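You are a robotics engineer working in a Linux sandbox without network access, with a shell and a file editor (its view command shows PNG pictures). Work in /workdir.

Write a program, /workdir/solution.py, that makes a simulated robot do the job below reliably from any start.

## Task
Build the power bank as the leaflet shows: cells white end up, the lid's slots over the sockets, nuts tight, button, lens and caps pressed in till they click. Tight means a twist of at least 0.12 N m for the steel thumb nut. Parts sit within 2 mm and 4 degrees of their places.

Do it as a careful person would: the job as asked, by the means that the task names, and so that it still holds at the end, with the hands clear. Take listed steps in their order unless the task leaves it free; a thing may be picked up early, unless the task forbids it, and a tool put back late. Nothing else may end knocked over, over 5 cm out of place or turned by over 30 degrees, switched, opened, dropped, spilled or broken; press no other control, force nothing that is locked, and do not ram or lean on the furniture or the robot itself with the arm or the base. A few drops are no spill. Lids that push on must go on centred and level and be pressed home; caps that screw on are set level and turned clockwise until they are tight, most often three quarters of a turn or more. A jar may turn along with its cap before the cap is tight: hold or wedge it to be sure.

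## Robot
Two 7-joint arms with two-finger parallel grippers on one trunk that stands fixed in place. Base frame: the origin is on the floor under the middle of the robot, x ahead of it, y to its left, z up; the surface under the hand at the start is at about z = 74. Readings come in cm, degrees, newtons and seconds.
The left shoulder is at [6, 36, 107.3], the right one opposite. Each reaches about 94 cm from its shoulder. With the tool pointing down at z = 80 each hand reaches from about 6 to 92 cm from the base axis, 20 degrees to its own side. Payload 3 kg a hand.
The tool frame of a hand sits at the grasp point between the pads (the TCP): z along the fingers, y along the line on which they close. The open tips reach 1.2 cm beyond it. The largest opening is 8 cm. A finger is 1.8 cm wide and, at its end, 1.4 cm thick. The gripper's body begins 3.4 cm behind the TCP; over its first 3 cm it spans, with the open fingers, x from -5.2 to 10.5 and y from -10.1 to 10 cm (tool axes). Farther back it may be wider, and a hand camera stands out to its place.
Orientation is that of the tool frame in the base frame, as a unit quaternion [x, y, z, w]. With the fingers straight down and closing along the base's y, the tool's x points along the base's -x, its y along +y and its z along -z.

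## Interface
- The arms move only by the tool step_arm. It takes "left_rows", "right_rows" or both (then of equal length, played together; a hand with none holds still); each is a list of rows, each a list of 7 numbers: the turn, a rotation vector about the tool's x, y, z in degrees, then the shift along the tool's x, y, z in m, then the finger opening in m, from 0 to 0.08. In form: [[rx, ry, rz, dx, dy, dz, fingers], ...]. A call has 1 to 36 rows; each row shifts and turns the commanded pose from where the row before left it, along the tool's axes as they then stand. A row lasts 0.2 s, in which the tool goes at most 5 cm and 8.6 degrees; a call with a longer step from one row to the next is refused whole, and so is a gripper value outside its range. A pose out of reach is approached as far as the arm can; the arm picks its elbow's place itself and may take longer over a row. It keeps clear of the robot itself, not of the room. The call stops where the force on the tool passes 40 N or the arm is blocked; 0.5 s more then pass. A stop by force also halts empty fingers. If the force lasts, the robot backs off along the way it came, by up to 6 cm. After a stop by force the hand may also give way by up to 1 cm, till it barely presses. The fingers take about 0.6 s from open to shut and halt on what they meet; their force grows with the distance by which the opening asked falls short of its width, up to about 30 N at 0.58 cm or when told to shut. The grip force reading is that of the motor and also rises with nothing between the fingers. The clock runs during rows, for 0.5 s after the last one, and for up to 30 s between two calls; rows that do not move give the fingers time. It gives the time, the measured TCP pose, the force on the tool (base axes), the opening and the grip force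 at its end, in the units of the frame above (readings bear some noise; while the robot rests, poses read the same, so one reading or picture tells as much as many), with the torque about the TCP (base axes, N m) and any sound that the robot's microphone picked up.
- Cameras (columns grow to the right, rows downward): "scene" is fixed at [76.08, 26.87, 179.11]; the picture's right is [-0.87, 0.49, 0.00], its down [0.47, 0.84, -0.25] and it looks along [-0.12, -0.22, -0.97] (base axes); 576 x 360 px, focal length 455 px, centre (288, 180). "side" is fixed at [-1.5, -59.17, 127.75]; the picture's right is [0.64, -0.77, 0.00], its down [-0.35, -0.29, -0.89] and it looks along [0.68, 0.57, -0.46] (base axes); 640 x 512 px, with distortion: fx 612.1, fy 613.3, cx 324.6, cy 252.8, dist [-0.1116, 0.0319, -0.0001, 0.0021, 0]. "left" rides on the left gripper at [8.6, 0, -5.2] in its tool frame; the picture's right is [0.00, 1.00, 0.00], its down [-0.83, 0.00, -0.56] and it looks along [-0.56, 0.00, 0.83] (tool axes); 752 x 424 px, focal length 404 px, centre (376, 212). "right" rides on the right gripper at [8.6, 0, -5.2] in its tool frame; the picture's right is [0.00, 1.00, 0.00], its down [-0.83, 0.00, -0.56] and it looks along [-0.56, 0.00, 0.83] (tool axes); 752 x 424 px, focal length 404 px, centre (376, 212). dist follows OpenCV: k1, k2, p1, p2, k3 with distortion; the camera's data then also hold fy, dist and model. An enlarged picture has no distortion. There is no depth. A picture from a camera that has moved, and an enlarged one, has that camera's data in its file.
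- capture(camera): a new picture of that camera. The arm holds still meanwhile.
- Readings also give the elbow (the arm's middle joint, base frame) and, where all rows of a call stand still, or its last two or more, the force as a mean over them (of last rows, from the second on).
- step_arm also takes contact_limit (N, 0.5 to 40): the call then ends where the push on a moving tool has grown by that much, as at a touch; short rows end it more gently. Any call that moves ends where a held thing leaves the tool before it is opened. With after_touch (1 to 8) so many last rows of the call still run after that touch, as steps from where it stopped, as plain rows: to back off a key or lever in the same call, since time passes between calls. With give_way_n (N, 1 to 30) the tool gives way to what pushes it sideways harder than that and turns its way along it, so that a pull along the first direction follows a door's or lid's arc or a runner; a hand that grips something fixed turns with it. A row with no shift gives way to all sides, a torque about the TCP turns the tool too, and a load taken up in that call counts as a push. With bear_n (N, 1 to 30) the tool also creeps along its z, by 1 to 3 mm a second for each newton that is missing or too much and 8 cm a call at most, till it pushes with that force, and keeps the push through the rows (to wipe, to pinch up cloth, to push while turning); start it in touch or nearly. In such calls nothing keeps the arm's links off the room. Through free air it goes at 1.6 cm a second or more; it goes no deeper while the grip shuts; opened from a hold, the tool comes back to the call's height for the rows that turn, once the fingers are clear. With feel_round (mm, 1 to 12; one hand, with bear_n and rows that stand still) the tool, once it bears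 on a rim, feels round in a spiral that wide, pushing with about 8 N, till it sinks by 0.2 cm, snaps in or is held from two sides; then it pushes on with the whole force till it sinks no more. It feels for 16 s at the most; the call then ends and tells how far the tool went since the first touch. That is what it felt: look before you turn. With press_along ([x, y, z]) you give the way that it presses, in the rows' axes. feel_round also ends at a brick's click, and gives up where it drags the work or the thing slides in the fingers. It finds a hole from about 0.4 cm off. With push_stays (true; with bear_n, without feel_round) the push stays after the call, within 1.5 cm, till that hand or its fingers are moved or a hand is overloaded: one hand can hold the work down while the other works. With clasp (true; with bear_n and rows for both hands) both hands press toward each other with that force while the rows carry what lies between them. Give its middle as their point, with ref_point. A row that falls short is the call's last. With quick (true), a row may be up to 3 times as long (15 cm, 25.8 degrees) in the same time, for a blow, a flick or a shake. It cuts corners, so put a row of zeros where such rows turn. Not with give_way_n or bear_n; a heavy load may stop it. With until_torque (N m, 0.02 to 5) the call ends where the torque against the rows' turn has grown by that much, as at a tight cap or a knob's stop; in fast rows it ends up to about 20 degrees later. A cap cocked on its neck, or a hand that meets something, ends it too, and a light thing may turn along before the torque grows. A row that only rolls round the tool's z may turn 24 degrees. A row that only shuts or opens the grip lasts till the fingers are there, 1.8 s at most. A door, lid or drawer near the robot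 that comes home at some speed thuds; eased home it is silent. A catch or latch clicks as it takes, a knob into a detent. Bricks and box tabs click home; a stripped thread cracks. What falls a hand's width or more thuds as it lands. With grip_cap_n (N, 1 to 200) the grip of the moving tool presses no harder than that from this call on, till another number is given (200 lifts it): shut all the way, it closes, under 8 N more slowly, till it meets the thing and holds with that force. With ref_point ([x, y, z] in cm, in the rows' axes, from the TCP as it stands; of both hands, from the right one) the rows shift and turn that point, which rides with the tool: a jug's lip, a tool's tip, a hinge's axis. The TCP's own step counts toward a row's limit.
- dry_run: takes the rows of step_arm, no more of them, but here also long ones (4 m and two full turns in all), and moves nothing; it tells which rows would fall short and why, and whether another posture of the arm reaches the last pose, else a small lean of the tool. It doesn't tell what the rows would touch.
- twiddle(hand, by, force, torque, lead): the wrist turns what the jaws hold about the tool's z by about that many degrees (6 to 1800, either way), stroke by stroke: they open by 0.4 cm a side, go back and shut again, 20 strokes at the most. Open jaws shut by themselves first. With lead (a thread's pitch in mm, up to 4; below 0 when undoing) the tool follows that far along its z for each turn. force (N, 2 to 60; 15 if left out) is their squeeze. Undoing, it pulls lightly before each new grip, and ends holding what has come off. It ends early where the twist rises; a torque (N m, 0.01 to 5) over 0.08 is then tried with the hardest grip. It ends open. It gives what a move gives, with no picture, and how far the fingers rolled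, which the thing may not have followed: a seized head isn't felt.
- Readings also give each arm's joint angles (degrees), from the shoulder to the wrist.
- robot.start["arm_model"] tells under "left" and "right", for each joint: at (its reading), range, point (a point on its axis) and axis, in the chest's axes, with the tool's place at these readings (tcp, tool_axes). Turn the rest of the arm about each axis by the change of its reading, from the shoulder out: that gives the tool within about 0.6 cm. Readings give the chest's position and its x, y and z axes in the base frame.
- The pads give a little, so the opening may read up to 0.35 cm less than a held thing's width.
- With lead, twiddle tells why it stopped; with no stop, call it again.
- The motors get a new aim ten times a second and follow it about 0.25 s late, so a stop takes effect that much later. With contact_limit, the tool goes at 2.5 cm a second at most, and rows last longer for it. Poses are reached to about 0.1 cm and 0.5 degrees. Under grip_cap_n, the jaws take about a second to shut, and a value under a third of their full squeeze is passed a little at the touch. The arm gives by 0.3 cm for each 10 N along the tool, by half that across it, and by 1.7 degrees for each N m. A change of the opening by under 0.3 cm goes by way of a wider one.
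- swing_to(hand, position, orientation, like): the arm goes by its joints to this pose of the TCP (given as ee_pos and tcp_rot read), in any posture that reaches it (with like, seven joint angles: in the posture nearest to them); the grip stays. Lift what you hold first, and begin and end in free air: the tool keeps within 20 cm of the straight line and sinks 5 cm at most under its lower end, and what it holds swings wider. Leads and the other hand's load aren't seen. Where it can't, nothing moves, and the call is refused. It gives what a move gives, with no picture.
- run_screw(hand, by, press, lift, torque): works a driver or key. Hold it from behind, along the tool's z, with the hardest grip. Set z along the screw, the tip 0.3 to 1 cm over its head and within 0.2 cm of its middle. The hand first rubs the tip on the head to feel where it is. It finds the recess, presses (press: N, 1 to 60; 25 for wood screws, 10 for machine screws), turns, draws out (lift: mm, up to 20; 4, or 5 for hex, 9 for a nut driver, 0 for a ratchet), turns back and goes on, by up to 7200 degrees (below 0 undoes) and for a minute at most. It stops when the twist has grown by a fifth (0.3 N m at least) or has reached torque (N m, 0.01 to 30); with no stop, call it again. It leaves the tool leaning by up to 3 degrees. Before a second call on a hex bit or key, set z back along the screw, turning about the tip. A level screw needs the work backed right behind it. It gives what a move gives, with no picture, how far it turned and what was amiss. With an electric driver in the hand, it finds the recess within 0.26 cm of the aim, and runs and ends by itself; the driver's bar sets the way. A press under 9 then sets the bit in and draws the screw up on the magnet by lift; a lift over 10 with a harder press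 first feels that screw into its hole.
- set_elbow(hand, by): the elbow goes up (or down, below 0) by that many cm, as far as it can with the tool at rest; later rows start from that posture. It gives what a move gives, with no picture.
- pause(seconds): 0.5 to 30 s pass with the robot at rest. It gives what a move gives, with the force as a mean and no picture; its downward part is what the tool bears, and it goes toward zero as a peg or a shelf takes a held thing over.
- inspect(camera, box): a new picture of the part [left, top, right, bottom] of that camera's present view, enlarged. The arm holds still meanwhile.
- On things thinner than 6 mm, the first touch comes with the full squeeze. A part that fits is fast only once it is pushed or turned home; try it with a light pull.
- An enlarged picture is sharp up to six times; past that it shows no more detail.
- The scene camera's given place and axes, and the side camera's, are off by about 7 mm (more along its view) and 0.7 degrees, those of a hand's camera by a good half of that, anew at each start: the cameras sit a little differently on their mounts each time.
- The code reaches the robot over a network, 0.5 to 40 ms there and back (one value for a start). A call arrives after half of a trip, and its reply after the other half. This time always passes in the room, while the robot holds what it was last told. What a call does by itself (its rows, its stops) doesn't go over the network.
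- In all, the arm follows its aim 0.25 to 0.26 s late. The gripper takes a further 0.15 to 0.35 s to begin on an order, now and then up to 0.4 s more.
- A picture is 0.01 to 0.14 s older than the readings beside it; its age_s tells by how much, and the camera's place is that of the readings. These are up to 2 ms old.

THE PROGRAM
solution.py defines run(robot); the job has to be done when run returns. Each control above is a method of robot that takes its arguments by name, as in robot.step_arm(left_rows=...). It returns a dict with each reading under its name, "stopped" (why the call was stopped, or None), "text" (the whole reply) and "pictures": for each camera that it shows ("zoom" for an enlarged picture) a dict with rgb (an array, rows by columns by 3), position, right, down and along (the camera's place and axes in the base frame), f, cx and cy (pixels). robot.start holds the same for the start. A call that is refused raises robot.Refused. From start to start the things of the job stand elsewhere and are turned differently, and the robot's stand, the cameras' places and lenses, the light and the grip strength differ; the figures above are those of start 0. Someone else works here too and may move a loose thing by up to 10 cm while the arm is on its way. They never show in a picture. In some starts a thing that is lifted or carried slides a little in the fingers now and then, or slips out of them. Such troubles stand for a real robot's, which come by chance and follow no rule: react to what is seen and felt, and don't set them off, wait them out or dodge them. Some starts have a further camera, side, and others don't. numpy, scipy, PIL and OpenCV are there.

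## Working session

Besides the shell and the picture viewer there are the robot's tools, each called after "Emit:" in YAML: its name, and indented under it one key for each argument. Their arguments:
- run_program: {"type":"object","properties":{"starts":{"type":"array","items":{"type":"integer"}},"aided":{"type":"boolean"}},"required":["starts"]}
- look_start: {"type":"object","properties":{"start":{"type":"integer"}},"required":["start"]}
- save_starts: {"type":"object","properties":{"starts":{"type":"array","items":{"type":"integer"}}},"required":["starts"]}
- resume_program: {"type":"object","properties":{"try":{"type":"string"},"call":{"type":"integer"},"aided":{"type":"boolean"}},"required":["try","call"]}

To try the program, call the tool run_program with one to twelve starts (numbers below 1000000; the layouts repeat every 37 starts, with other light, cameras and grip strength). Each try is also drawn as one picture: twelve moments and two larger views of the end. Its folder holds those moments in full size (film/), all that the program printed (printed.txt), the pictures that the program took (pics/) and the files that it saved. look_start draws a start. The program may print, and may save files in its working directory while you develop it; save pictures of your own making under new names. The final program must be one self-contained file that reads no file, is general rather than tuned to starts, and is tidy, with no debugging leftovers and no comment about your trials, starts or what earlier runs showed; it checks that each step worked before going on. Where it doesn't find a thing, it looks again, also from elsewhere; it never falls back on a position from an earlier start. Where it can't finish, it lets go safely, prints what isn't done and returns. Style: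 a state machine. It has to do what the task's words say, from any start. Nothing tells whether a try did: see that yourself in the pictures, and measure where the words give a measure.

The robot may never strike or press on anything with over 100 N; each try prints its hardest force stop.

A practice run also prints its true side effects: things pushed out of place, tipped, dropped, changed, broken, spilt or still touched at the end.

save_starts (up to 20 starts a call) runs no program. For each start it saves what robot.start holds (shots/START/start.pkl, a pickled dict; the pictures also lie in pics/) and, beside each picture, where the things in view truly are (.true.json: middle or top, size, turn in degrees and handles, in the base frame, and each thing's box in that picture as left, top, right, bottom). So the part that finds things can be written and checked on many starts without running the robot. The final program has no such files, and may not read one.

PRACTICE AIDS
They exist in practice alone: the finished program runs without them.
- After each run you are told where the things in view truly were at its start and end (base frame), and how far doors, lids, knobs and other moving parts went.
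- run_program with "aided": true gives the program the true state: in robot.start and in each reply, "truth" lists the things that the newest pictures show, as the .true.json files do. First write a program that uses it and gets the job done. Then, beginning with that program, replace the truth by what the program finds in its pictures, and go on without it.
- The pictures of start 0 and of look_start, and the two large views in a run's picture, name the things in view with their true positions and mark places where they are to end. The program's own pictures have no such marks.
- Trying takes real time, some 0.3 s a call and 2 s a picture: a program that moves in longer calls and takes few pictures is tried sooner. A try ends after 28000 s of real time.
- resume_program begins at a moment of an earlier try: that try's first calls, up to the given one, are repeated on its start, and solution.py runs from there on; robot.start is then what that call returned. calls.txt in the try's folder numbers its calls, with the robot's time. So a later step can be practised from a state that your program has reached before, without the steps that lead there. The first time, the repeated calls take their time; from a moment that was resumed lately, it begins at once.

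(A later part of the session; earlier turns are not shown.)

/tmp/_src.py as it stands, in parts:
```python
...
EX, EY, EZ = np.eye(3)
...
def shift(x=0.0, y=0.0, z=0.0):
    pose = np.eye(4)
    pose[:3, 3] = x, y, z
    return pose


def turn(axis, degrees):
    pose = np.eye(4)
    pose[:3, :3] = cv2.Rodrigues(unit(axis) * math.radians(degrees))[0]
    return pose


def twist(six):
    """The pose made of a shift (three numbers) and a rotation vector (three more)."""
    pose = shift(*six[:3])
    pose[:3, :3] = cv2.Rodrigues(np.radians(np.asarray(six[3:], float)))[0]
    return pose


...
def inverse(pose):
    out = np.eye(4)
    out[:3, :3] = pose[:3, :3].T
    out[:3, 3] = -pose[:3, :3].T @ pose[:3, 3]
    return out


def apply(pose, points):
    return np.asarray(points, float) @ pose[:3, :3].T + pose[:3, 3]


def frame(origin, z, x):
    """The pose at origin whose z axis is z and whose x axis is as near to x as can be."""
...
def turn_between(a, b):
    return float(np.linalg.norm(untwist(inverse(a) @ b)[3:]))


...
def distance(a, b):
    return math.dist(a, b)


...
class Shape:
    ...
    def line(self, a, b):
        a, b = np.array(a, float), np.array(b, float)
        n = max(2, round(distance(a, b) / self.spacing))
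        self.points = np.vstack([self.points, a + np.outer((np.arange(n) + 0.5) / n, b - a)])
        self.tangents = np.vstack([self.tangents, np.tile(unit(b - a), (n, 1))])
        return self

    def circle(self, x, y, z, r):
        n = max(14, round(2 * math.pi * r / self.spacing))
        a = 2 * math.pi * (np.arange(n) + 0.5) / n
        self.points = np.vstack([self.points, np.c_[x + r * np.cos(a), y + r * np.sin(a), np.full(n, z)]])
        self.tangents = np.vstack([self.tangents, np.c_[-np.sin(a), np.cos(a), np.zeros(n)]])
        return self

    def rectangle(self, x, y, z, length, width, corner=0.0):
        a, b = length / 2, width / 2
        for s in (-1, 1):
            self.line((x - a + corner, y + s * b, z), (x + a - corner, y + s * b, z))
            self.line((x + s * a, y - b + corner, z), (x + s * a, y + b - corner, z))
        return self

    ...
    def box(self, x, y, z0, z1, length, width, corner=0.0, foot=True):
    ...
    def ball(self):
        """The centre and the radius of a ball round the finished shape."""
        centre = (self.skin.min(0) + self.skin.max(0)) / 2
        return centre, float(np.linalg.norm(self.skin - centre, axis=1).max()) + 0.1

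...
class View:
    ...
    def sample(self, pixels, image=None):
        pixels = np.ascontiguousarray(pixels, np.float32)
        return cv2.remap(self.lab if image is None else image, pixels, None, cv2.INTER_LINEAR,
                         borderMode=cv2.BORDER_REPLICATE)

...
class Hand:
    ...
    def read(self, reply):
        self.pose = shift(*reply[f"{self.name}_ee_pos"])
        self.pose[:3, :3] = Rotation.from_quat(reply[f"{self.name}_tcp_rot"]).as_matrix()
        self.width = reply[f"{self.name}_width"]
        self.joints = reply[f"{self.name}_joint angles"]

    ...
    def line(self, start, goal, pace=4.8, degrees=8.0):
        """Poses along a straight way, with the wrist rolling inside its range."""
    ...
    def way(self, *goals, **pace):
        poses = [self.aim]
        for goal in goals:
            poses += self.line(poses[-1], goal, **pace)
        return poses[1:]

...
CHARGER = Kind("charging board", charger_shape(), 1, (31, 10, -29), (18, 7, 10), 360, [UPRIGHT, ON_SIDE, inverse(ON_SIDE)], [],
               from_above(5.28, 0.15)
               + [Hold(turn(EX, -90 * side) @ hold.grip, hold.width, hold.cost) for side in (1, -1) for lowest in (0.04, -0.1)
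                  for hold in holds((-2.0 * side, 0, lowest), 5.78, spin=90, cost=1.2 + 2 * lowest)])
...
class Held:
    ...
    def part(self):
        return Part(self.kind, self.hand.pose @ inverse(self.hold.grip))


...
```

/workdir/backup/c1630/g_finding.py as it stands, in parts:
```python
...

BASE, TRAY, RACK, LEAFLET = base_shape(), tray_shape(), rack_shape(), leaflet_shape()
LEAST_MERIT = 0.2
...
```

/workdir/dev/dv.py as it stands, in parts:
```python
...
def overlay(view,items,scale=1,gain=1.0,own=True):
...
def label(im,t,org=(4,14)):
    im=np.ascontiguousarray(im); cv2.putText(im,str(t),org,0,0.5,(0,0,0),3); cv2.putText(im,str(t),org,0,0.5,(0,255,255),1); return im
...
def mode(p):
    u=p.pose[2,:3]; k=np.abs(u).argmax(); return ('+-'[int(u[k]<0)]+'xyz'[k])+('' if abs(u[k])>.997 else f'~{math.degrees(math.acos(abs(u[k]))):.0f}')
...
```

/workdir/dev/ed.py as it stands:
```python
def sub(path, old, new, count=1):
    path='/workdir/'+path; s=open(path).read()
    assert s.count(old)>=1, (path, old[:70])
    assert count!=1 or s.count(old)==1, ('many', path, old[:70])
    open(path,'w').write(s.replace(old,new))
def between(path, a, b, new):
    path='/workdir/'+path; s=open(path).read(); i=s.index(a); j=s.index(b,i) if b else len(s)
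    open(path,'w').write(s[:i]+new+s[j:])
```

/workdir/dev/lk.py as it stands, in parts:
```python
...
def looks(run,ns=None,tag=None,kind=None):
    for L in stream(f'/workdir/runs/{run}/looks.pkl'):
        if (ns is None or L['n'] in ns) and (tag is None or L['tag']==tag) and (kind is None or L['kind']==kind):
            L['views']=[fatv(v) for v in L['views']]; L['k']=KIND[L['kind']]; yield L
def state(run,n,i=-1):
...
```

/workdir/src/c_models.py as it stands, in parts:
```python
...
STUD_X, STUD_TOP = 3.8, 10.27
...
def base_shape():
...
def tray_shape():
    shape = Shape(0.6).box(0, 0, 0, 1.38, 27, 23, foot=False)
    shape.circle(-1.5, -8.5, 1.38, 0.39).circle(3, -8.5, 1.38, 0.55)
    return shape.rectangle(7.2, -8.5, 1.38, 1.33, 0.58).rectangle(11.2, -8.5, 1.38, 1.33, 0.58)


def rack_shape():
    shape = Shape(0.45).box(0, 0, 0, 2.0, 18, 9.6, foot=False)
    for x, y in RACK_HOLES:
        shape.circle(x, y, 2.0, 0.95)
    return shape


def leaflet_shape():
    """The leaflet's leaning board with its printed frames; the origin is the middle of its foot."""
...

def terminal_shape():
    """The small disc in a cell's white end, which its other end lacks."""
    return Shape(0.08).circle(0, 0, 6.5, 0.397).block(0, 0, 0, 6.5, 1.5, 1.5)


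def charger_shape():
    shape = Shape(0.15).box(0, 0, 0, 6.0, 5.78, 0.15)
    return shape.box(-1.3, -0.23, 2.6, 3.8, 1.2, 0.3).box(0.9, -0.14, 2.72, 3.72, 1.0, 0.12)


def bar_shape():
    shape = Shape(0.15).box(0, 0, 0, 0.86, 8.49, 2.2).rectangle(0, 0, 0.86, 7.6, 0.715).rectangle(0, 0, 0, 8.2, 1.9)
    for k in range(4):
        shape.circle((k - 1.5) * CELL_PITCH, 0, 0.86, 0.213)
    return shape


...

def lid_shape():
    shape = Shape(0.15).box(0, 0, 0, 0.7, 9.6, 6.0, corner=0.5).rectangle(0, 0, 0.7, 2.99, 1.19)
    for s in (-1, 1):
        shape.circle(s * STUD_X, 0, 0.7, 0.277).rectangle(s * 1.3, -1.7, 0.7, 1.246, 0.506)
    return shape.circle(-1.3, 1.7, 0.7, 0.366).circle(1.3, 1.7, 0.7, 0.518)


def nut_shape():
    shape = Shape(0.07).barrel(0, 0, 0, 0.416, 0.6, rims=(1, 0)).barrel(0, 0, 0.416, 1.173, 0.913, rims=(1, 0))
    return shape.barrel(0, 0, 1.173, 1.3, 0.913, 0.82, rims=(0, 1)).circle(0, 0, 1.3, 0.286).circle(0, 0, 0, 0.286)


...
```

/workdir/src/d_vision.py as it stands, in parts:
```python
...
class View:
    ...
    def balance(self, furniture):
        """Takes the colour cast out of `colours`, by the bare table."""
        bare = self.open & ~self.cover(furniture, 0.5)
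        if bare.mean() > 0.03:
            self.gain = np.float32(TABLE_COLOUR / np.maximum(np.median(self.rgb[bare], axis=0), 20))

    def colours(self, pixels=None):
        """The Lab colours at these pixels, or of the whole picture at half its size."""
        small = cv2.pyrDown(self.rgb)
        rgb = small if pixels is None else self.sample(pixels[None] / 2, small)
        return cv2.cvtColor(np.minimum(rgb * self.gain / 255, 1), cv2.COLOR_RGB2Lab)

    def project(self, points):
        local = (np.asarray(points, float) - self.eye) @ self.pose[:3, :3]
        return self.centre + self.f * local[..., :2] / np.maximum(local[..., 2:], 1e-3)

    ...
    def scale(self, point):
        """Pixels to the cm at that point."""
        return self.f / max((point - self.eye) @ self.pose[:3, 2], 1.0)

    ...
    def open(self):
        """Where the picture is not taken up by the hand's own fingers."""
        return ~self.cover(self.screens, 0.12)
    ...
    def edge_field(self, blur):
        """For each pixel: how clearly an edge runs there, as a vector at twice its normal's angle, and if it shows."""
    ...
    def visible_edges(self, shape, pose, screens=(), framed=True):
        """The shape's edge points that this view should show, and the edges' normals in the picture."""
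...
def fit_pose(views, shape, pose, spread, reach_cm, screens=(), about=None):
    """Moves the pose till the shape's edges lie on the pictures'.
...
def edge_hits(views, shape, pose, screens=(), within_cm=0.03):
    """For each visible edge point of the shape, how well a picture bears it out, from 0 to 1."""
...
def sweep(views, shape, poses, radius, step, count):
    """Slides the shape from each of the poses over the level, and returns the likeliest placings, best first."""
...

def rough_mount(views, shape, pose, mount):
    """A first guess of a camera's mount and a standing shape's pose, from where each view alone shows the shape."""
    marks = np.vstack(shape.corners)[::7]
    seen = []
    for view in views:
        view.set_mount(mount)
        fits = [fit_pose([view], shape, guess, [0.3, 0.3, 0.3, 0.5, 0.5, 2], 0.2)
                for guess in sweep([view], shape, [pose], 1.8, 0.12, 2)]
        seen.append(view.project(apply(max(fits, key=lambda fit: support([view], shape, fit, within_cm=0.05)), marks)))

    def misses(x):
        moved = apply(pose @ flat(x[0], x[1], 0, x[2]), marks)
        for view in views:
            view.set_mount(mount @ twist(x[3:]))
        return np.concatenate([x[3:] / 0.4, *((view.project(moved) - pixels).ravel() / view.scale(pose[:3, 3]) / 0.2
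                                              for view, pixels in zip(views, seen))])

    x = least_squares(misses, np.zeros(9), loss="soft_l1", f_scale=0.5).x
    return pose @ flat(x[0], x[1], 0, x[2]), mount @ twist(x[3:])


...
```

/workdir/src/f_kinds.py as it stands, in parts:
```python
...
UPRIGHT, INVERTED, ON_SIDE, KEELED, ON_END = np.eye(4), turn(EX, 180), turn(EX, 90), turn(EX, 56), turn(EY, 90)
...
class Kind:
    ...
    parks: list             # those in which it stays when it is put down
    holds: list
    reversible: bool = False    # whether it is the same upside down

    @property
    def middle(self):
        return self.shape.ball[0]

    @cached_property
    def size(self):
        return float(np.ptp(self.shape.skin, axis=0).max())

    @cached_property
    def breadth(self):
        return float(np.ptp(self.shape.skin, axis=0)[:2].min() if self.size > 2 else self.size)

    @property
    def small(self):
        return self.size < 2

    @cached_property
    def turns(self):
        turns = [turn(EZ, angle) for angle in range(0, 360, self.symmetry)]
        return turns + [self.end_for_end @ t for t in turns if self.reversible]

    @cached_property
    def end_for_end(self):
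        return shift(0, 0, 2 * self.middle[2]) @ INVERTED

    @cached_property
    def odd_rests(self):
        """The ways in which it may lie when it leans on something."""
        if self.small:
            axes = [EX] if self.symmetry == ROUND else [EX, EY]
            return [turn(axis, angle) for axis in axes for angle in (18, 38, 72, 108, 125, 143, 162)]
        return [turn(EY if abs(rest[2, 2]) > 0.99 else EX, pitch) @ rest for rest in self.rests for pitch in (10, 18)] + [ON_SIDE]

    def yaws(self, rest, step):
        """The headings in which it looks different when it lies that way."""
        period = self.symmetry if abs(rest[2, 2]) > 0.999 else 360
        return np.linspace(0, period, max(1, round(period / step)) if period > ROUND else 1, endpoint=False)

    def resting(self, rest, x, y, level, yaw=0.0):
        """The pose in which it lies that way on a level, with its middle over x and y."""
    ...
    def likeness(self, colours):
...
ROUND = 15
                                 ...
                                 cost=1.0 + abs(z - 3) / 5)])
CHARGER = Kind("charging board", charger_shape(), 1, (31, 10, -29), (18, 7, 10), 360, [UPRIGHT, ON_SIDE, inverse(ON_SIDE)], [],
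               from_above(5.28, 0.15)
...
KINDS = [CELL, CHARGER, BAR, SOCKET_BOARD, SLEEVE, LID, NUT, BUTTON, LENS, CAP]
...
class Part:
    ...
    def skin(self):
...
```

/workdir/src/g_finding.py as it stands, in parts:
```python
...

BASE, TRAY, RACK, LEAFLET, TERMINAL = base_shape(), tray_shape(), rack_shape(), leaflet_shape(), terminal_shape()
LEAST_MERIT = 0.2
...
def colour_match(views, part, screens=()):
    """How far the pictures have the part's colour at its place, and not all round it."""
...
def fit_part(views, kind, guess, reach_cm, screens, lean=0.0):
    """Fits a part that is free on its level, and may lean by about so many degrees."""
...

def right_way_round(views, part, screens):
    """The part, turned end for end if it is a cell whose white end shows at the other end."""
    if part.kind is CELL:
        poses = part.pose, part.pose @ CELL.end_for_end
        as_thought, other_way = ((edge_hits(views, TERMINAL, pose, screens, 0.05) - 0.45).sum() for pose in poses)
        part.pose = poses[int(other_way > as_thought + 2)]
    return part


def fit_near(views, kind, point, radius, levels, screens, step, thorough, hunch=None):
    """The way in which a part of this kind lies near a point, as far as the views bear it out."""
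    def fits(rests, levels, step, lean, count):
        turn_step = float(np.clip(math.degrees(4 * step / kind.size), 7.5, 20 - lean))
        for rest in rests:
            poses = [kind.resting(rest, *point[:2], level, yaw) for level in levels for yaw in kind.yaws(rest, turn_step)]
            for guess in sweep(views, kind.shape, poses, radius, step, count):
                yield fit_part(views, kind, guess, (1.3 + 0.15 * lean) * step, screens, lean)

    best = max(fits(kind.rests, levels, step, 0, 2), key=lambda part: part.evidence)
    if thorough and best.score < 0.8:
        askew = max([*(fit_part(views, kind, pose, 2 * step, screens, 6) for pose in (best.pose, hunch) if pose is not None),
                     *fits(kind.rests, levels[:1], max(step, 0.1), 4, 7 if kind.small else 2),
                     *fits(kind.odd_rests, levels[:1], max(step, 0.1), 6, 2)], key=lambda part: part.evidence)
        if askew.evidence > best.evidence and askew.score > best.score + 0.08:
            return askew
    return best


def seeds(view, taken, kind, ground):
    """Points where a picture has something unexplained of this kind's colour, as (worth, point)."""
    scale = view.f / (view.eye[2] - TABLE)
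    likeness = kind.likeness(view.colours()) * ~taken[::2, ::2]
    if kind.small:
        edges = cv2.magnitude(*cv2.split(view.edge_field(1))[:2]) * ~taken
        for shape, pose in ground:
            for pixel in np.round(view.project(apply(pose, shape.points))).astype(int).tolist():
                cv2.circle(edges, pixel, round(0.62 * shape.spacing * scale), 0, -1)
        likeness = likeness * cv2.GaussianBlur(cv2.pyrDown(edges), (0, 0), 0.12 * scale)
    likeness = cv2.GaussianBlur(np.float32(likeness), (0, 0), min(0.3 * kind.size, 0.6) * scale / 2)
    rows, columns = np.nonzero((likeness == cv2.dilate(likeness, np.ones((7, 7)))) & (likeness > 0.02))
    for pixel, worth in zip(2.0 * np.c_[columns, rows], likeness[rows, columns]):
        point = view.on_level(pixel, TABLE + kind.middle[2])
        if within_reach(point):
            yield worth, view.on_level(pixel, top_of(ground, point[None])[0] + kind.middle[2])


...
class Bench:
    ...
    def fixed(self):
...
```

View /workdir/v/a.png

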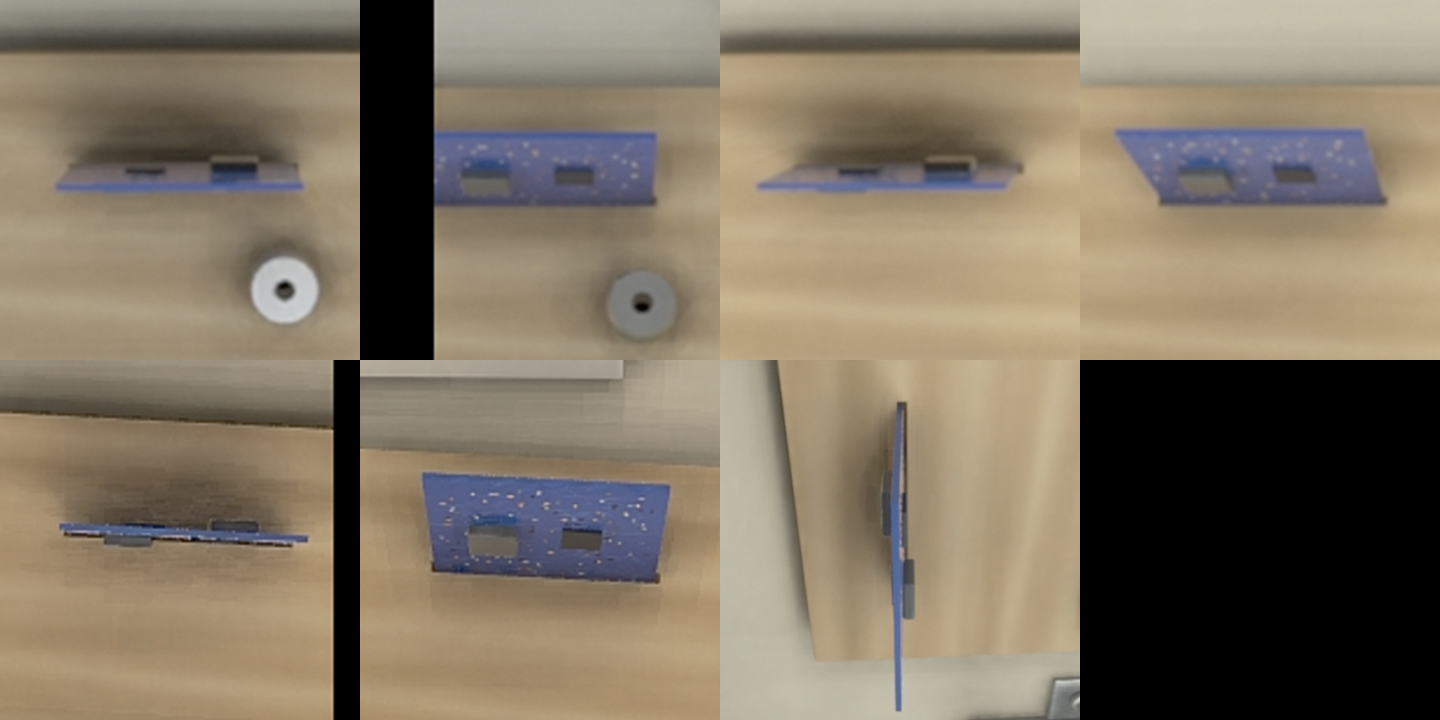

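```bash
cd /workdir; cat > /tmp/e2.py <<'EOF'
import sys; sys.path.insert(0,'dev')
from ed import *
C='src/c_models.py'; K='src/f_kinds.py'; G='src/g_finding.py'; V='src/d_vision.py'
between(C,'def terminal_shape():','def bar_shape():','''def charger_shape():
    shape = Shape(0.15).box(0, 0, 0, 6.0, 5.78, 0.15)
    for s in (-1, 1):
        shape.box(s * 1.3, s * 0.23, 2.6, 3.8, 1.2, 0.3).box(-s * 0.9, s * 0.14, 2.72, 3.72, 1.0, 0.12)
        shape.line((-2.4, s * 0.08, 0.7), (2.4, s * 0.08, 0.7))
    return shape


''')
between(C,'def lid_shape():','def nut_shape():','''def lid_shape():
    shape = Shape(0.15).box(0, 0, 0, 0.7, 9.6, 6.0, corner=0.5).rectangle(0, 0, 0.7, 2.99, 1.19)
    for z in (0, 0.7):
        shape.circle(-1.3, 1.7, z, 0.366).circle(1.3, 1.7, z, 0.518)
        for s in (-1, 1):
            shape.circle(s * STUD_X, 0, z, 0.277).rectangle(s * 1.3, -1.7, z, 1.246, 0.506)
    return shape


''')
sub(G,'BASE, TRAY, RACK, LEAFLET, TERMINAL = base_shape(), tray_shape(), rack_shape(), leaflet_shape(), terminal_shape()','BASE, TRAY, RACK, LEAFLET = base_shape(), tray_shape(), rack_shape(), leaflet_shape()')
between(K,'''    @cached_property
    def odd_rests''','    def yaws','''    @cached_property
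    def mistakes(self):
        """The turns that change it, though they leave its outline much the same."""
        centred = self.shape.skin - self.middle
        outline, found = KDTree(centred), [np.eye(4)]
        for rotation in Rotation.create_group("O").as_matrix():
            turned = shift(*self.middle) @ frame((0, 0, 0), rotation[:, 2], rotation[:, 0]) @ shift(*-self.middle)
            alike = np.abs(np.ptp(centred @ rotation.T, axis=0) - np.ptp(centred, axis=0)).max() < 0.3
            if alike and all(turn_between(known @ t, turned) > 1 for known in found for t in self.turns):
                found.append(turned)
        return found[1:]

    @cached_property
    def attitudes(self):
        """Turns spread evenly over all the ways in which its outline can be turned."""
        step = 12 if self.symmetry == ROUND else 15
        return [turn(EZ, heading) @ turn(EY, pitch) @ turn(EZ, spin) for pitch in range(0, 181, step)
                for heading in np.linspace(0, 360, max(1, round(360 / step * math.sin(math.radians(pitch)))), endpoint=False)
                for spin in range(0, min(self.symmetry, 180), 15)]

''')
sub(K,"outline, found = KDTree(centred), [np.eye(4)]","found = [np.eye(4)]")
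sub(K,'''(18, 7, 10), 360, [UPRIGHT, ON_SIDE, inverse(ON_SIDE)], [],''','''(18, 7, 10), 180, [UPRIGHT, ON_SIDE], [],''')
sub(V,'''def rough_mount(''','''def rummage(views, paints, shape, poses, radius, step, count):
    """Shifts the shape from each of the poses, which have one middle, every way. Returns the likeliest placings.

    `paints` tell for each view, at half its size, how far each pixel has the shape's colour.
    """
    middle = apply(poses[0], shape.ball[0])
    reach, own = math.ceil(radius / step), math.ceil(1.25 * shape.ball[1] / step)
    offsets = step * np.array(list(itertools.product(range(-reach, reach + 1), repeat=3)))
    offsets = offsets[np.linalg.norm(offsets, axis=1) <= radius]
    inside = shape.ball[0] + 0.8 * (shape.skin[::1 + len(shape.skin) // 30] - shape.ball[0])
    scores = np.zeros((len(poses), len(offsets)), np.float32)
    for view, paint in zip(views, paints):
        centre, pitch = view.project(middle), step * view.scale(middle)
        steps = np.arange(-reach - own, reach + own + 1)
        grid = np.float32(centre + pitch * np.stack(np.meshgrid(steps, steps), -1))
        canvas = np.dstack([cv2.remap(view.edge_field(max(1, round(0.8 * pitch))), grid, None, cv2.INTER_LINEAR),
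                            cv2.remap(cv2.GaussianBlur(paint, (0, 0), pitch / 4), grid / 2, None, cv2.INTER_LINEAR)])
        windows = np.lib.stride_tricks.sliding_window_view(canvas, (2 * reach + 1,) * 2, (0, 1))

        def cells(points, half):
            return tuple(np.clip(np.round((view.project(points) - centre) / pitch).astype(int) + half, 0, 2 * half).T[::-1])

        places = cells(middle + offsets, reach)
        for score, pose in zip(scores, poses):
            points, normals = view.visible_edges(shape, pose, framed=False)
            some = np.linspace(0, len(points) - 1, min(len(points), 70)).astype(int)
            seen, (nx, ny) = windows[cells(apply(pose, points[some]), own)], normals[some].T.astype(np.float32)
            hits = np.tensordot(np.c_[nx * nx - ny * ny, 2 * nx * ny], seen[:, :2]) / (seen[:, 2].sum(0) + 0.5 * len(some))
            score += (hits * (0.3 + windows[:, :, 3][cells(apply(pose, inside), own)].mean(0)))[places]
    return [shift(*offsets[scores[k].argmax()]) @ poses[k] for k in np.argsort(-scores.max(1))[:count]]


def rough_mount(''')
between(G,'def right_way_round(','def seeds(','''def right_way_round(views, part, screens):
    """The part, turned over or round if its details show that it lies otherwise than its outline suggests."""
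    def evidence(pose):
        pose = fit_pose(views, part.kind.shape, pose, [0.05, 0.05, 0.05, 0.5, 0.5, 0.5], 0.1, screens)
        return (edge_hits(views, part.kind.shape, pose, screens, 0.05) - 0.45).sum(), pose

    best = (evidence(part.pose)[0] + 4, part.pose)
    part.pose = max([best, *(evidence(part.pose @ mistake) for mistake in part.kind.mistakes)], key=lambda pair: pair[0])[1]
    return part


def fit_resting(views, kind, point, radius, levels, screens, step, lean=0):
    """The way in which a part of this kind rests on one of the levels near a point, as far as the views bear it out."""
    turn_step = float(np.clip(math.degrees(4 * step / kind.size), 7.5, 20))
    guesses = (sweep(views, kind.shape, [kind.resting(rest, *point[:2], level, yaw) for level in levels
                                         for yaw in kind.yaws(rest, turn_step)], radius, step, 2) for rest in kind.rests)
    return max((fit_part(views, kind, guess, (1.3 + 0.15 * lean) * step, screens, lean) for guess in itertools.chain(*guesses)),
               key=lambda part: part.evidence)


def fit_anyhow(views, kind, point, radius, screens):
    """The same for a part that may be at any height and turned any way."""
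    step = 0.1 if kind.small else 0.27
    paints = [np.float32(kind.likeness(view.colours())) for view in views]
    poses = [shift(*point) @ attitude @ shift(*-kind.middle) for attitude in kind.attitudes]
    fits = [fit_part(views, kind, guess, 2 * step, screens, 10) for guess in rummage(views, paints, kind.shape, poses, radius, step, 24)]
    fits = sorted(fits, key=lambda part: -part.evidence)[:3]
    fits += [fit_part(views, kind, part.pose @ mistake, step, screens, 5) for part in fits for mistake in [UPRIGHT, *kind.mistakes]]
    return max(fits, key=lambda part: part.evidence)


''')
EOF
python3 /tmp/e2.py; cat > dev/tany.py <<'EOF'
exec(open('/workdir/dev/lk.py').read())
ims=[]
for a in sys.argv[1:]:
    run,ns=a.split(':'); ns=None if ns=='all' else list(map(int,ns.split(',')))
    for L in looks(run,ns,'examine'):
        J=state(run,L['n']); B=J.bench; k=L['k']; m=apply(L['before'],k.middle)
        screens=B.fixed()+[p.body for p in B.loose if distance(p.middle,m)>1]
        for v in L['views']: v.balance(screens)
        t=time.time(); p=fit_anyhow(L['views'],k,m,0.9+0.3*k.size,screens); t=time.time()-t
        d=None if L['after'] is None else (round(distance(p.middle,apply(L['after'],k.middle)),2),round(min(turn_between(p.pose@q,L['after']) for q in k.turns)))
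        print(run[-3:],L['n'],k.name,f"was {L['score']:.2f} now {p.score:.2f} ev {p.evidence:.0f} col {colour_match(L['views'],p,screens):.2f}",mode(p),p.middle.round(1),'diff',d,f'{t:.1f}s',flush=True)
        if ns or d is None or d[0]>.2 or d[1]>12:
            for v in L['views']: ims.append(label(overlay(v,[p.body],gain=1.2),f"{run[-3:]} #{L['n']} {p.score:.2f}"))
if ims: grid(ims[:24],4,scale=.48)
EOF
export OMP_NUM_THREADS=1; python3 -c "
exec(open('/workdir/dev/dv.py').read())
for k in KINDS: print(k.name,len(k.mistakes),len(k.attitudes))"; python3 dev/tany.py 040_start254:510,521 040_start250:485 040_start256:542
```

```text
cell 1 288
charging board 3 2208
contact bar 1 2208
socket board 3 2208
sleeve 0 2208
lid 3 2208
nut 1 288
button 5 288
lens 5 288
cap 3 2208
254 510 charging board was 0.00 now 0.72 ev 191 col 0.83 +x~18 [ 76.8 -24.7  78.2] diff None 4.4s
254 521 charging board was 0.00 now 0.21 ev -154 col 0.61 +y~36 [92.1 46.3 76. ] diff None 4.0s
250 485 charging board was 0.78 now 0.86 ev 306 col 0.50 +y~20 [ 83.1 -14.9  75.1] diff (0.26, 90) 4.7s
256 542 lid was 0.82 now 0.99 ev 441 col 0.57 +z~15 [ 73.6 -21.8  75.5] diff (0.0, 180) 4.5s
```

View /workdir/v/a.png

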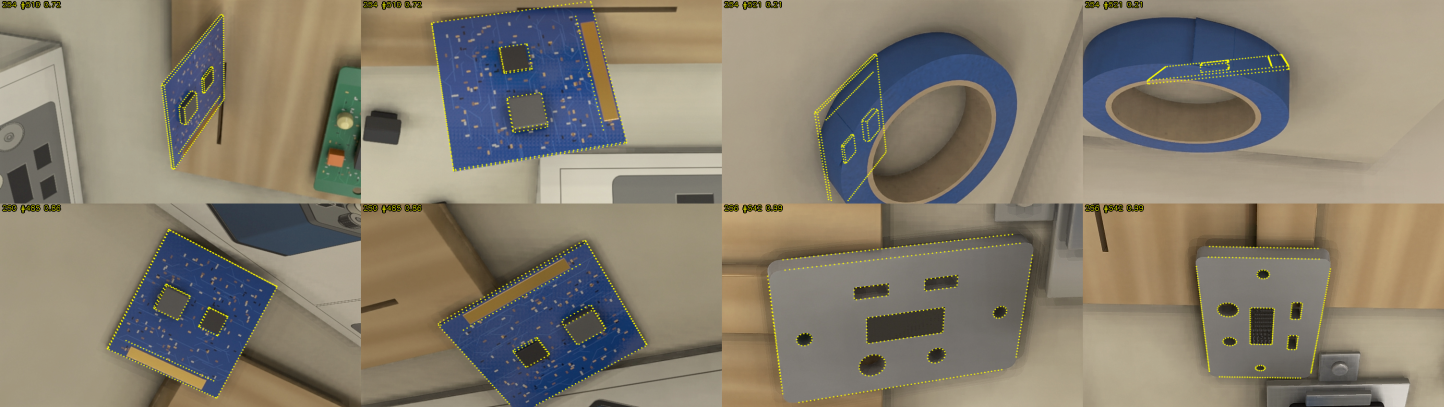

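```bash
cd /workdir; export OMP_NUM_THREADS=1; cat > /tmp/t3.py <<'EOF'
exec(open('/workdir/dev/lk.py').read())
ims=[]
for run,n,i in (('040_start250',485,0),('040_start250',485,1),('040_start254',510,1)):
    for L in looks(run,[n]):
        for v in L['views']: v.balance([])
        p=fit_anyhow(L['views'],CHARGER,apply(L['before'],CHARGER.middle),2.7,[]); v=L['views'][i]
        s=np.sign(apply(inverse(p.pose),v.eye)[1]); X,Z=np.meshgrid(np.arange(-350,350)/100,np.arange(650,-50,-1)/100)
        im=v.sample(v.project(apply(p.pose,np.stack([-s*X,0*X+s*.075,Z],-1))),v.rgb)[:,:,::-1].copy()
        gold=(im[:,:,2].astype(int)-im[:,:,0]>40)[530:660,80:620]; r,c=np.nonzero(cv2.erode(np.uint8(gold),np.ones((5,5)))); print('x',(c.min()-2+80-350)/100,(c.max()+2+80-350)/100,'z',(650-530-r.max()-2)/100,(650-530-r.min()+2)/100)
        for k in range(7): cv2.line(im,(0,650-100*k),(20,650-100*k),(0,255,255))
        ims.append(im)
grid(ims,3,scale=.6)
EOF
python3 /tmp/t3.py; cp v/a.png v/b.png; (python3 dev/tany.py 040_start25{3,5,7}:all 039_start2{46,47,48}:all > /tmp/a1.txt; cp v/a.png v/c.png) ; awk '{print}' /tmp/a1.txt | sed -E 's/np.float64//g' | cut -c1-130
```

```text
x -2.02 2.71 z -0.11 0.75
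x -2.17 1.99 z 0.11 0.77
x -2.19 2.71 z -0.11 0.77
253 80 cap was 0.88 now 0.90 ev 128 col 0.96 +z [ 81.8 -33.3  74.6] diff (0.0, 0) 4.2s
253 86 cap was 0.93 now 1.00 ev 131 col 0.98 +z [62.7 -0.9 74.6] diff (0.05, 0) 4.3s
253 92 contact bar was 0.97 now 0.97 ev 375 col 0.78 +z [79.6 -2.4 74.4] diff (0.01, 1) 4.0s
253 102 contact bar was 0.97 now 0.97 ev 420 col 0.87 +z~24 [ 59.4 -48.5  75.6] diff (0.0, 0) 3.3s
253 113 lens was 0.93 now 0.93 ev 194 col 0.87 -z [ 35.7 -41.2  74.8] diff (0.02, 1) 1.7s
253 124 nut was 0.95 now 0.95 ev 167 col 0.66 +z [ 73.1 -29.6  76. ] diff (0.01, 0) 1.4s
253 135 button was 0.98 now 0.99 ev 166 col 0.90 -z [ 42.5 -22.8  74.6] diff (0.02, 0) 1.5s
253 148 nut was 0.73 now 0.76 ev 131 col 0.83 -x [ 54.5 -37.7  74.8] diff (0.05, 2) 1.3s
253 174 contact bar was 0.99 now 0.70 ev 192 col 0.99 +z [53.  -3.4 74.7] diff (0.35, 1) 3.3s
253 446 contact bar was 0.97 now 0.70 ev 162 col 0.78 +z~5 [52.7 -4.3 74.5] diff (0.08, 5) 3.5s
253 506 contact bar was 1.00 now 1.00 ev 430 col 0.97 +z [46.8  2.1 74.4] diff (0.01, 0) 3.6s
255 78 contact bar was 0.98 now 0.98 ev 419 col 0.81 +z~10 [ 71.3 -50.4  75.2] diff (0.0, 0) 3.8s
255 89 cap was 0.89 now 0.89 ev 107 col 0.99 +z [ 47.1 -23.9  74.7] diff (0.01, 1) 4.4s
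255 95 cap was 0.99 now 0.98 ev 130 col 0.98 +z [ 46.9 -18.6  74.7] diff (0.02, 0) 4.3s
255 101 contact bar was 0.78 now 0.75 ev 243 col 0.96 +z [ 41.3 -26.1  74.5] diff (0.01, 0) 3.6s
255 107 button was 0.98 now 1.00 ev 164 col 0.88 -z [59.   0.8 74.7] diff (0.03, 0) 1.5s
255 113 nut was 0.95 now 0.96 ev 170 col 0.75 +z [60.  -9.6 74.6] diff (0.02, 0) 1.7s
255 124 lens was 0.94 now 0.94 ev 200 col 0.78 -z [ 86.6 -39.9  74.8] diff (0.01, 0) 1.5s
255 130 nut was 0.82 now 0.83 ev 134 col 0.80 +z [78.3 -8.8 74.6] diff (0.03, 0) 1.6s
257 78 cap was 0.90 now 0.97 ev 127 col 0.97 +z [ 75.5 -39.5  74.6] diff (0.03, 0) 4.4s
257 89 contact bar was 0.84 now 0.93 ev 377 col 0.85 +z [ 44.8 -27.7  74.4] diff (0.01, 1) 3.4s
257 95 contact bar was 1.00 now 1.00 ev 430 col 0.85 +z~11 [ 57.3 -14.3  75.3] diff (0.0, 0) 3.3s
257 106 cap was 0.99 now 0.99 ev 133 col 0.98 +z [ 70.3 -44.   74.6] diff (0.03, 1) 4.7s
257 117 button was 0.97 now 1.00 ev 163 col 0.87 -z [ 48.6 -19.   74.7] diff (0.02, 0) 1.6s
257 123 nut was 0.94 now 0.94 ev 163 col 0.89 +z [54.7 -4.7 74.6] diff (0.02, 0) 1.3s
257 129 nut was 0.96 now 0.97 ev 175 col 0.86 +z [63.  -0.1 74.6] diff (0.04, 5) 1.4s
257 140 lens was 0.95 now 0.96 ev 208 col 0.80 -z [ 70.6 -39.2  74.8] diff (0.0, 0) 1.8s
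257 368 cell was 0.99 now 1.00 ev 232 col 0.52 -x [70.8  9.5 74.9] diff (0.03, 0) 2.3s
246 78 cap was 0.88 now 0.97 ev 124 col 0.96 +z [ 60.  -51.   74.6] diff (0.04, 1) 4.3s
246 84 cap was 0.98 now 0.98 ev 133 col 0.97 +z [65.4 -8.3 74.7] diff (0.01, 0) 4.9s
246 90 contact bar was 0.98 now 0.98 ev 415 col 0.73 +z [ 92.1 -39.7  74.4] diff (0.0, 0) 3.6s
246 100 contact bar was 0.96 now 0.70 ev 210 col 0.96 -y~15 [ 49.5 -38.7  74.6] diff (0.78, 75) 3.5s
246 110 nut was 0.95 now 0.95 ev 167 col 0.76 +z [ 49.3 -27.   74.6] diff (0.01, 0) 1.3s
246 118 nut was 0.98 now 0.98 ev 178 col 0.49 +z [ 65.4 -32.6  76. ] diff (0.0, 0) 1.3s
246 128 button was 1.00 now 1.00 ev 164 col 0.88 -z [ 57.2 -41.   74.7] diff (0.03, 0) 1.5s
246 134 lens was 0.93 now 0.95 ev 205 col 0.72 -z [ 71.  -51.4  74.8] diff (0.04, 0) 1.7s
246 327 nut was 0.89 now 0.91 ev 165 col 0.78 +z [ 49.3 -27.   74.6] diff (0.02, 0) 1.3s
247 78 contact bar was 0.99 now 0.98 ev 424 col 0.88 +z [ 60.7 -55.2  74.4] diff (0.0, 0) 3.5s
247 84 cap was 0.98 now 0.96 ev 125 col 0.96 +z [ 81.8 -17.7  74.7] diff (0.01, 1) 4.8s
247 90 cap was 0.81 now 0.83 ev 87 col 0.96 +z [ 81.7 -23.1  74.6] diff (0.04, 1) 4.6s
247 101 contact bar was 0.93 now 0.58 ev 106 col 0.62 +y~31 [52.6 -6.3 73.1] diff (1.33, 121) 3.2s
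247 107 button was 0.92 now 0.96 ev 155 col 0.85 -z [79.9 -0.7 74.6] diff (0.02, 0) 1.5s
247 120 lens was 0.91 now 0.93 ev 192 col 0.85 -z [ 57.7 -43.8  74.7] diff (0.01, 0) 1.4s
247 126 nut was 0.00 now 0.41 ev -17 col 0.93 +z~27 [ 95.5 -48.7  75.3] diff None 1.2s
247 132 nut was 0.95 now 0.95 ev 167 col 0.76 +z [ 64.1 -49.   74.6] diff (0.03, 0) 1.2s
247 138 nut was 0.93 now 0.93 ev 158 col 0.90 +z [62.  -6.4 74.6] diff (0.02, 0) 1.5s
247 264 button was 0.79 now 0.80 ev 108 col 0.89 -z [81.3  2.1 74.7] diff (0.03, 1) 1.2s
247 396 cap was 0.00 now 0.09 ev -40 col 0.03 +z~26 [ 80.  -28.5  73.9] diff None 4.1s
247 442 cap was 0.97 now 0.98 ev 133 col 0.98 -z [ 81.6 -25.3  74.7] diff (0.02, 1) 4.2s
247 456 cap was 0.00 now 0.50 ev 12 col 0.84 +z~18 [ 81.2 -27.9  75.4] diff None 4.2s
247 462 cap was 0.00 now 0.16 ev 10 col 0.54 +y~31 [49.2  4.4 75.7] diff None 4.0s
247 468 cap was 0.00 now 0.42 ev 11 col 0.47 +z~36 [54.2  8.6 76. ] diff None 4.1s
247 474 cap was 0.00 now 0.50 ev 20 col 0.40 +z~40 [53.9  4.3 76.1] diff None 4.0s
247 485 cap was 0.00 now 0.42 ev -7 col 0.02 +z~31 [92.3 46.9 74.2] diff None 3.9s
248 78 cap was 0.99 now 0.99 ev 134 col 0.98 +z [61.4 -8.5 74.7] diff (0.01, 1) 4.2s
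248 84 cap was 0.99 now 0.99 ev 132 col 0.96 +z [ 73.7 -45.8  74.7] diff (0.02, 0) 4.4s
248 94 contact bar was 0.99 now 0.99 ev 408 col 0.99 +z [ 57.7 -19.5  75.8] diff (0.02, 1) 3.3s
248 105 contact bar was 0.94 now 0.94 ev 392 col 0.87 +z [ 45.5 -30.7  74.4] diff (0.01, 0) 3.3s
248 116 button was 0.86 now 0.96 ev 153 col 0.90 -z [ 86.3 -21.8  74.7] diff (0.05, 1) 1.4s
248 122 nut was 0.00 now 0.36 ev -40 col 0.94 -z~31 [ 97.8 -50.5  74.2] diff None 1.2s
248 128 nut was 0.96 now 0.95 ev 168 col 0.38 +z [ 63.1 -35.3  76.1] diff (0.03, 0) 1.0s
248 134 lens was 0.95 now 0.96 ev 212 col 0.85 -z [ 87.1 -41.2  74.8] diff (0.03, 0) 1.3s
248 140 nut was 0.81 now 0.81 ev 128 col 0.68 +z [78.4 -5.8 74.6] diff (0.01, 0) 1.4s
```

View /workdir/v/c.png

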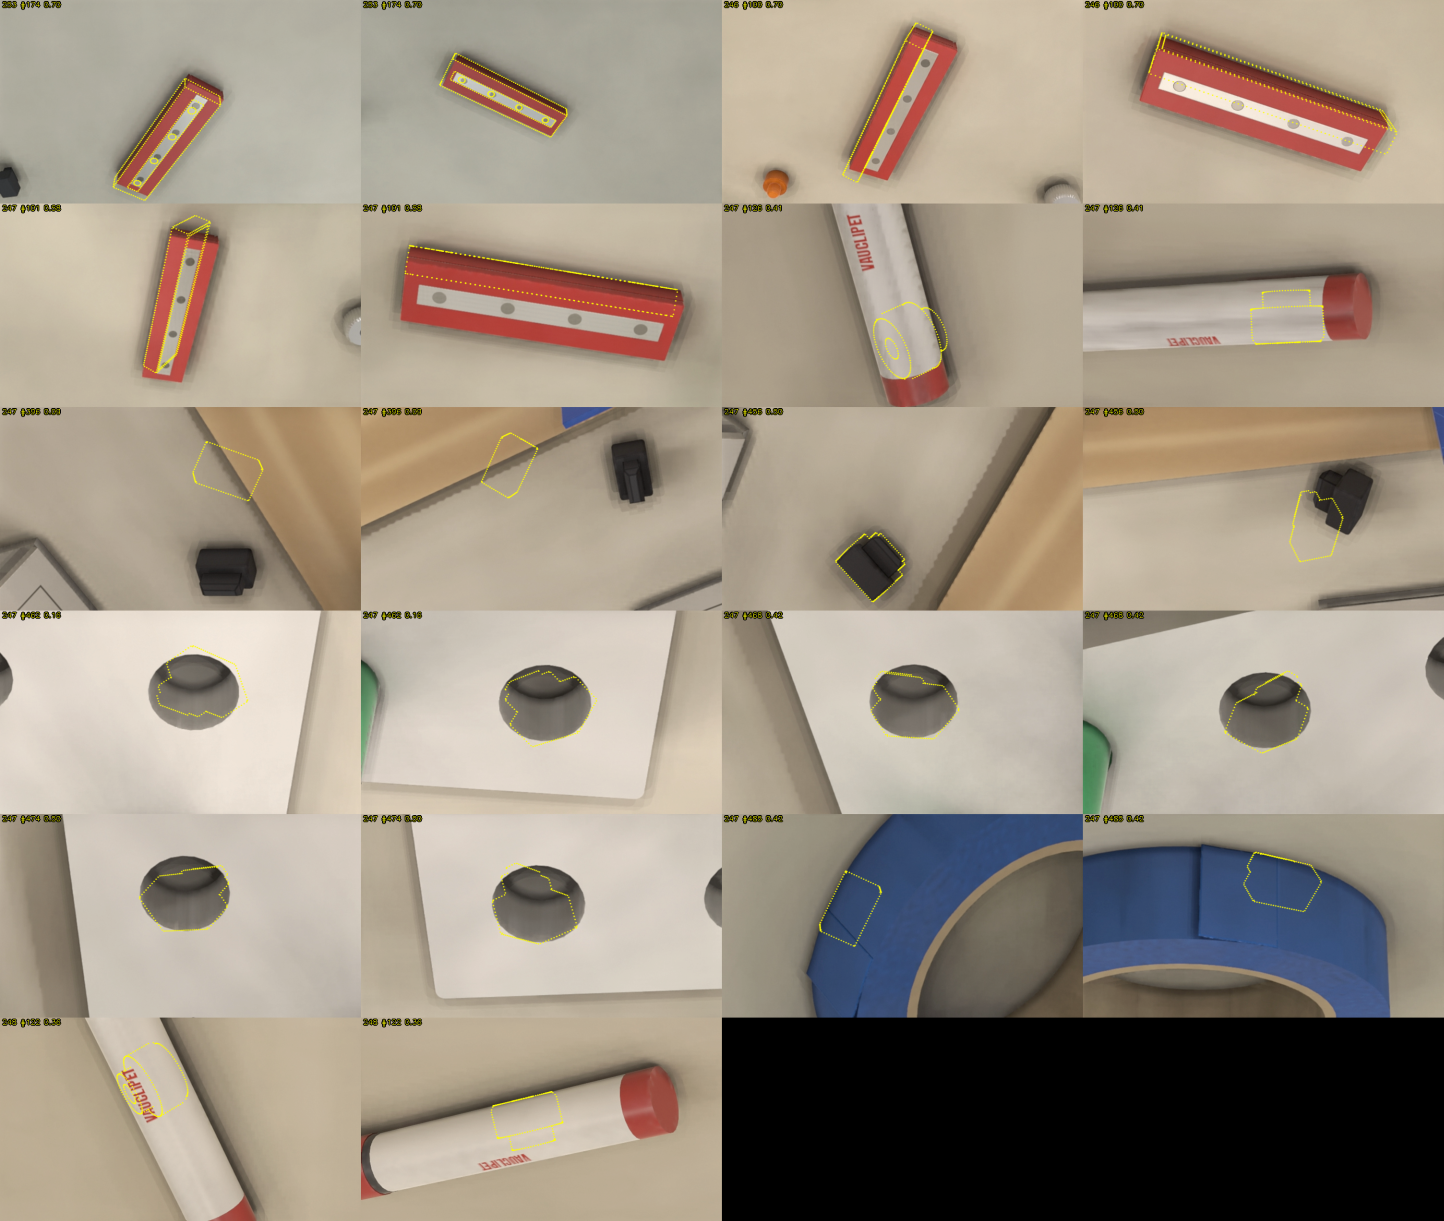

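```bash
cd /workdir; cat > /tmp/e3.py <<'EOF'
import sys; sys.path.insert(0,'dev')
from ed import *
C='src/c_models.py'; K='src/f_kinds.py'; G='src/g_finding.py'; V='src/d_vision.py'
sub(C,'shape.line((-2.4, s * 0.08, 0.7), (2.4, s * 0.08, 0.7))','shape.line((-2.1, s * 0.08, 0.77), (2.1, s * 0.08, 0.77))')
sub(K,'''        for rotation in Rotation.create_group("O").as_matrix():''','''        for rotation in [] if self.small else Rotation.create_group("O").as_matrix():''')
sub(V,'''            score += (hits * (0.3 + windows[:, :, 3][cells(apply(pose, inside), own)].mean(0)))[places]''',
'''            painted = windows[:, :, 3][cells(apply(pose, inside), own)].mean(0)
            score += (hits * (0.3 + painted))[places] * math.sqrt(len(points))''')
between(G,'def fit_anyhow(','def seeds(','''def fit_anyhow(views, kind, point, radius, screens):
    """The same for a part that may be at any height and turned any way."""
    step, centre = 0.11 if kind.small else 0.27, shift(*kind.middle)
    paints = [cv2.morphologyEx(np.float32(kind.likeness(view.colours())), cv2.MORPH_CLOSE,
                               np.ones((1 + 2 * round(step * view.scale(point)),) * 2)) for view in views]
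    poses = [shift(*point) @ attitude @ inverse(centre) for attitude in kind.attitudes]
    jolts = [centre @ twist(sign * six) @ inverse(centre) for six in np.diag([1.5 * step] * 3 + [14] * 3) for sign in (1, -1)]
    best, guesses = Part(kind, poses[0], evidence=-math.inf), rummage(views, paints, kind.shape, poses, radius, step, 20)
    for _ in range(5):
        fit = max((fit_part(views, kind, guess, 1.5 * step, screens, 10) for guess in guesses), key=lambda part: part.evidence)
        if fit.evidence < best.evidence + 2:
            break
        best, guesses = fit, [fit.pose @ change for change in kind.mistakes + jolts]
    return best


''')
EOF
python3 /tmp/e3.py; sed -i 's/0.9+0.3\*k.size/1.9+0.15*k.size/' dev/tany.py; export OMP_NUM_THREADS=1; (python3 dev/tany.py 040_start253:174,446,92,102,506 039_start246:100,90 039_start247:101,78,396,456,462,468,474,126 > /tmp/a1.txt; cp v/a.png v/c.png) & python3 dev/tany.py 040_start254:510,521 040_start250:485 040_start256:542 040_start255:101,78 040_start257:89,95,368 > /tmp/a2.txt; wait; cat /tmp/a1.txt /tmp/a2.txt | cut -c1-130
```

```text
253 92 contact bar was 0.97 now 0.97 ev 375 col 0.78 +z [79.6 -2.4 74.4] diff (0.01, 1) 4.3s
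253 102 contact bar was 0.97 now 0.97 ev 420 col 0.88 +z~24 [ 59.4 -48.5  75.6] diff (0.0, 0) 3.2s
253 174 contact bar was 0.99 now 0.36 ev 61 col 0.93 +z~9 [52.8 -3.4 74.2] diff (0.22, 10) 3.1s
253 446 contact bar was 0.97 now 0.60 ev 131 col 0.75 +y~18 [53.4 -4.3 75.6] diff (1.33, 72) 3.2s
253 506 contact bar was 1.00 now 1.00 ev 430 col 0.97 +z [46.8  2.1 74.4] diff (0.01, 1) 3.3s
246 90 contact bar was 0.98 now 0.98 ev 415 col 0.73 +z [ 92.1 -39.7  74.4] diff (0.0, 0) 3.2s
246 100 contact bar was 0.96 now 0.97 ev 420 col 0.96 +z [ 49.4 -38.   74.4] diff (0.01, 0) 3.7s
247 78 contact bar was 0.99 now 0.98 ev 424 col 0.88 +z [ 60.7 -55.2  74.4] diff (0.0, 0) 3.1s
247 101 contact bar was 0.93 now 0.58 ev 107 col 0.60 +y~31 [52.6 -6.3 73.1] diff (1.32, 121) 3.1s
247 126 nut was 0.00 now 0.42 ev -13 col 0.93 +z~27 [ 95.5 -48.7  75.3] diff None 1.5s
247 396 cap was 0.00 now 0.50 ev 11 col 0.85 +z~5 [ 80.9 -26.1  75.2] diff None 5.2s
247 456 cap was 0.00 now 0.79 ev 101 col 0.97 +y~34 [ 81.5 -27.1  74.4] diff None 5.3s
247 462 cap was 0.00 now 0.35 ev 11 col 0.54 +z~40 [49.4  4.3 76. ] diff None 5.8s
247 468 cap was 0.00 now 0.13 ev 9 col 0.35 -x~44 [53.9  9.  75.5] diff None 5.5s
247 474 cap was 0.00 now 0.44 ev 8 col 0.41 -x~34 [53.9  4.4 76.1] diff None 5.5s
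254 510 charging board was 0.00 now 0.73 ev 194 col 0.83 +x~18 [ 76.8 -24.7  78.1] diff None 4.2s
254 521 charging board was 0.00 now 0.20 ev -163 col 0.24 +y~29 [93.7 47.  79.2] diff None 4.3s
250 485 charging board was 0.78 now 0.88 ev 319 col 0.49 +y~20 [ 83.1 -14.9  75.1] diff (0.26, 90) 5.5s
256 542 lid was 0.82 now 0.99 ev 441 col 0.62 +z~15 [ 73.6 -21.8  75.5] diff (0.0, 180) 4.4s
255 78 contact bar was 0.98 now 0.98 ev 420 col 0.81 +z~10 [ 71.3 -50.4  75.2] diff (0.0, 0) 3.2s
255 101 contact bar was 0.78 now 0.76 ev 246 col 0.96 +z [ 41.3 -26.1  74.5] diff (0.01, 0) 3.8s
257 89 contact bar was 0.84 now 0.93 ev 376 col 0.85 +z [ 44.8 -27.7  74.4] diff (0.01, 1) 3.1s
257 95 contact bar was 1.00 now 0.62 ev 122 col 0.81 +y~15 [ 57.6 -15.   74.7] diff (0.92, 99) 3.1s
257 368 cell was 0.99 now 1.00 ev 232 col 0.52 -x [70.8  9.5 74.9] diff (0.03, 0) 2.2s
```

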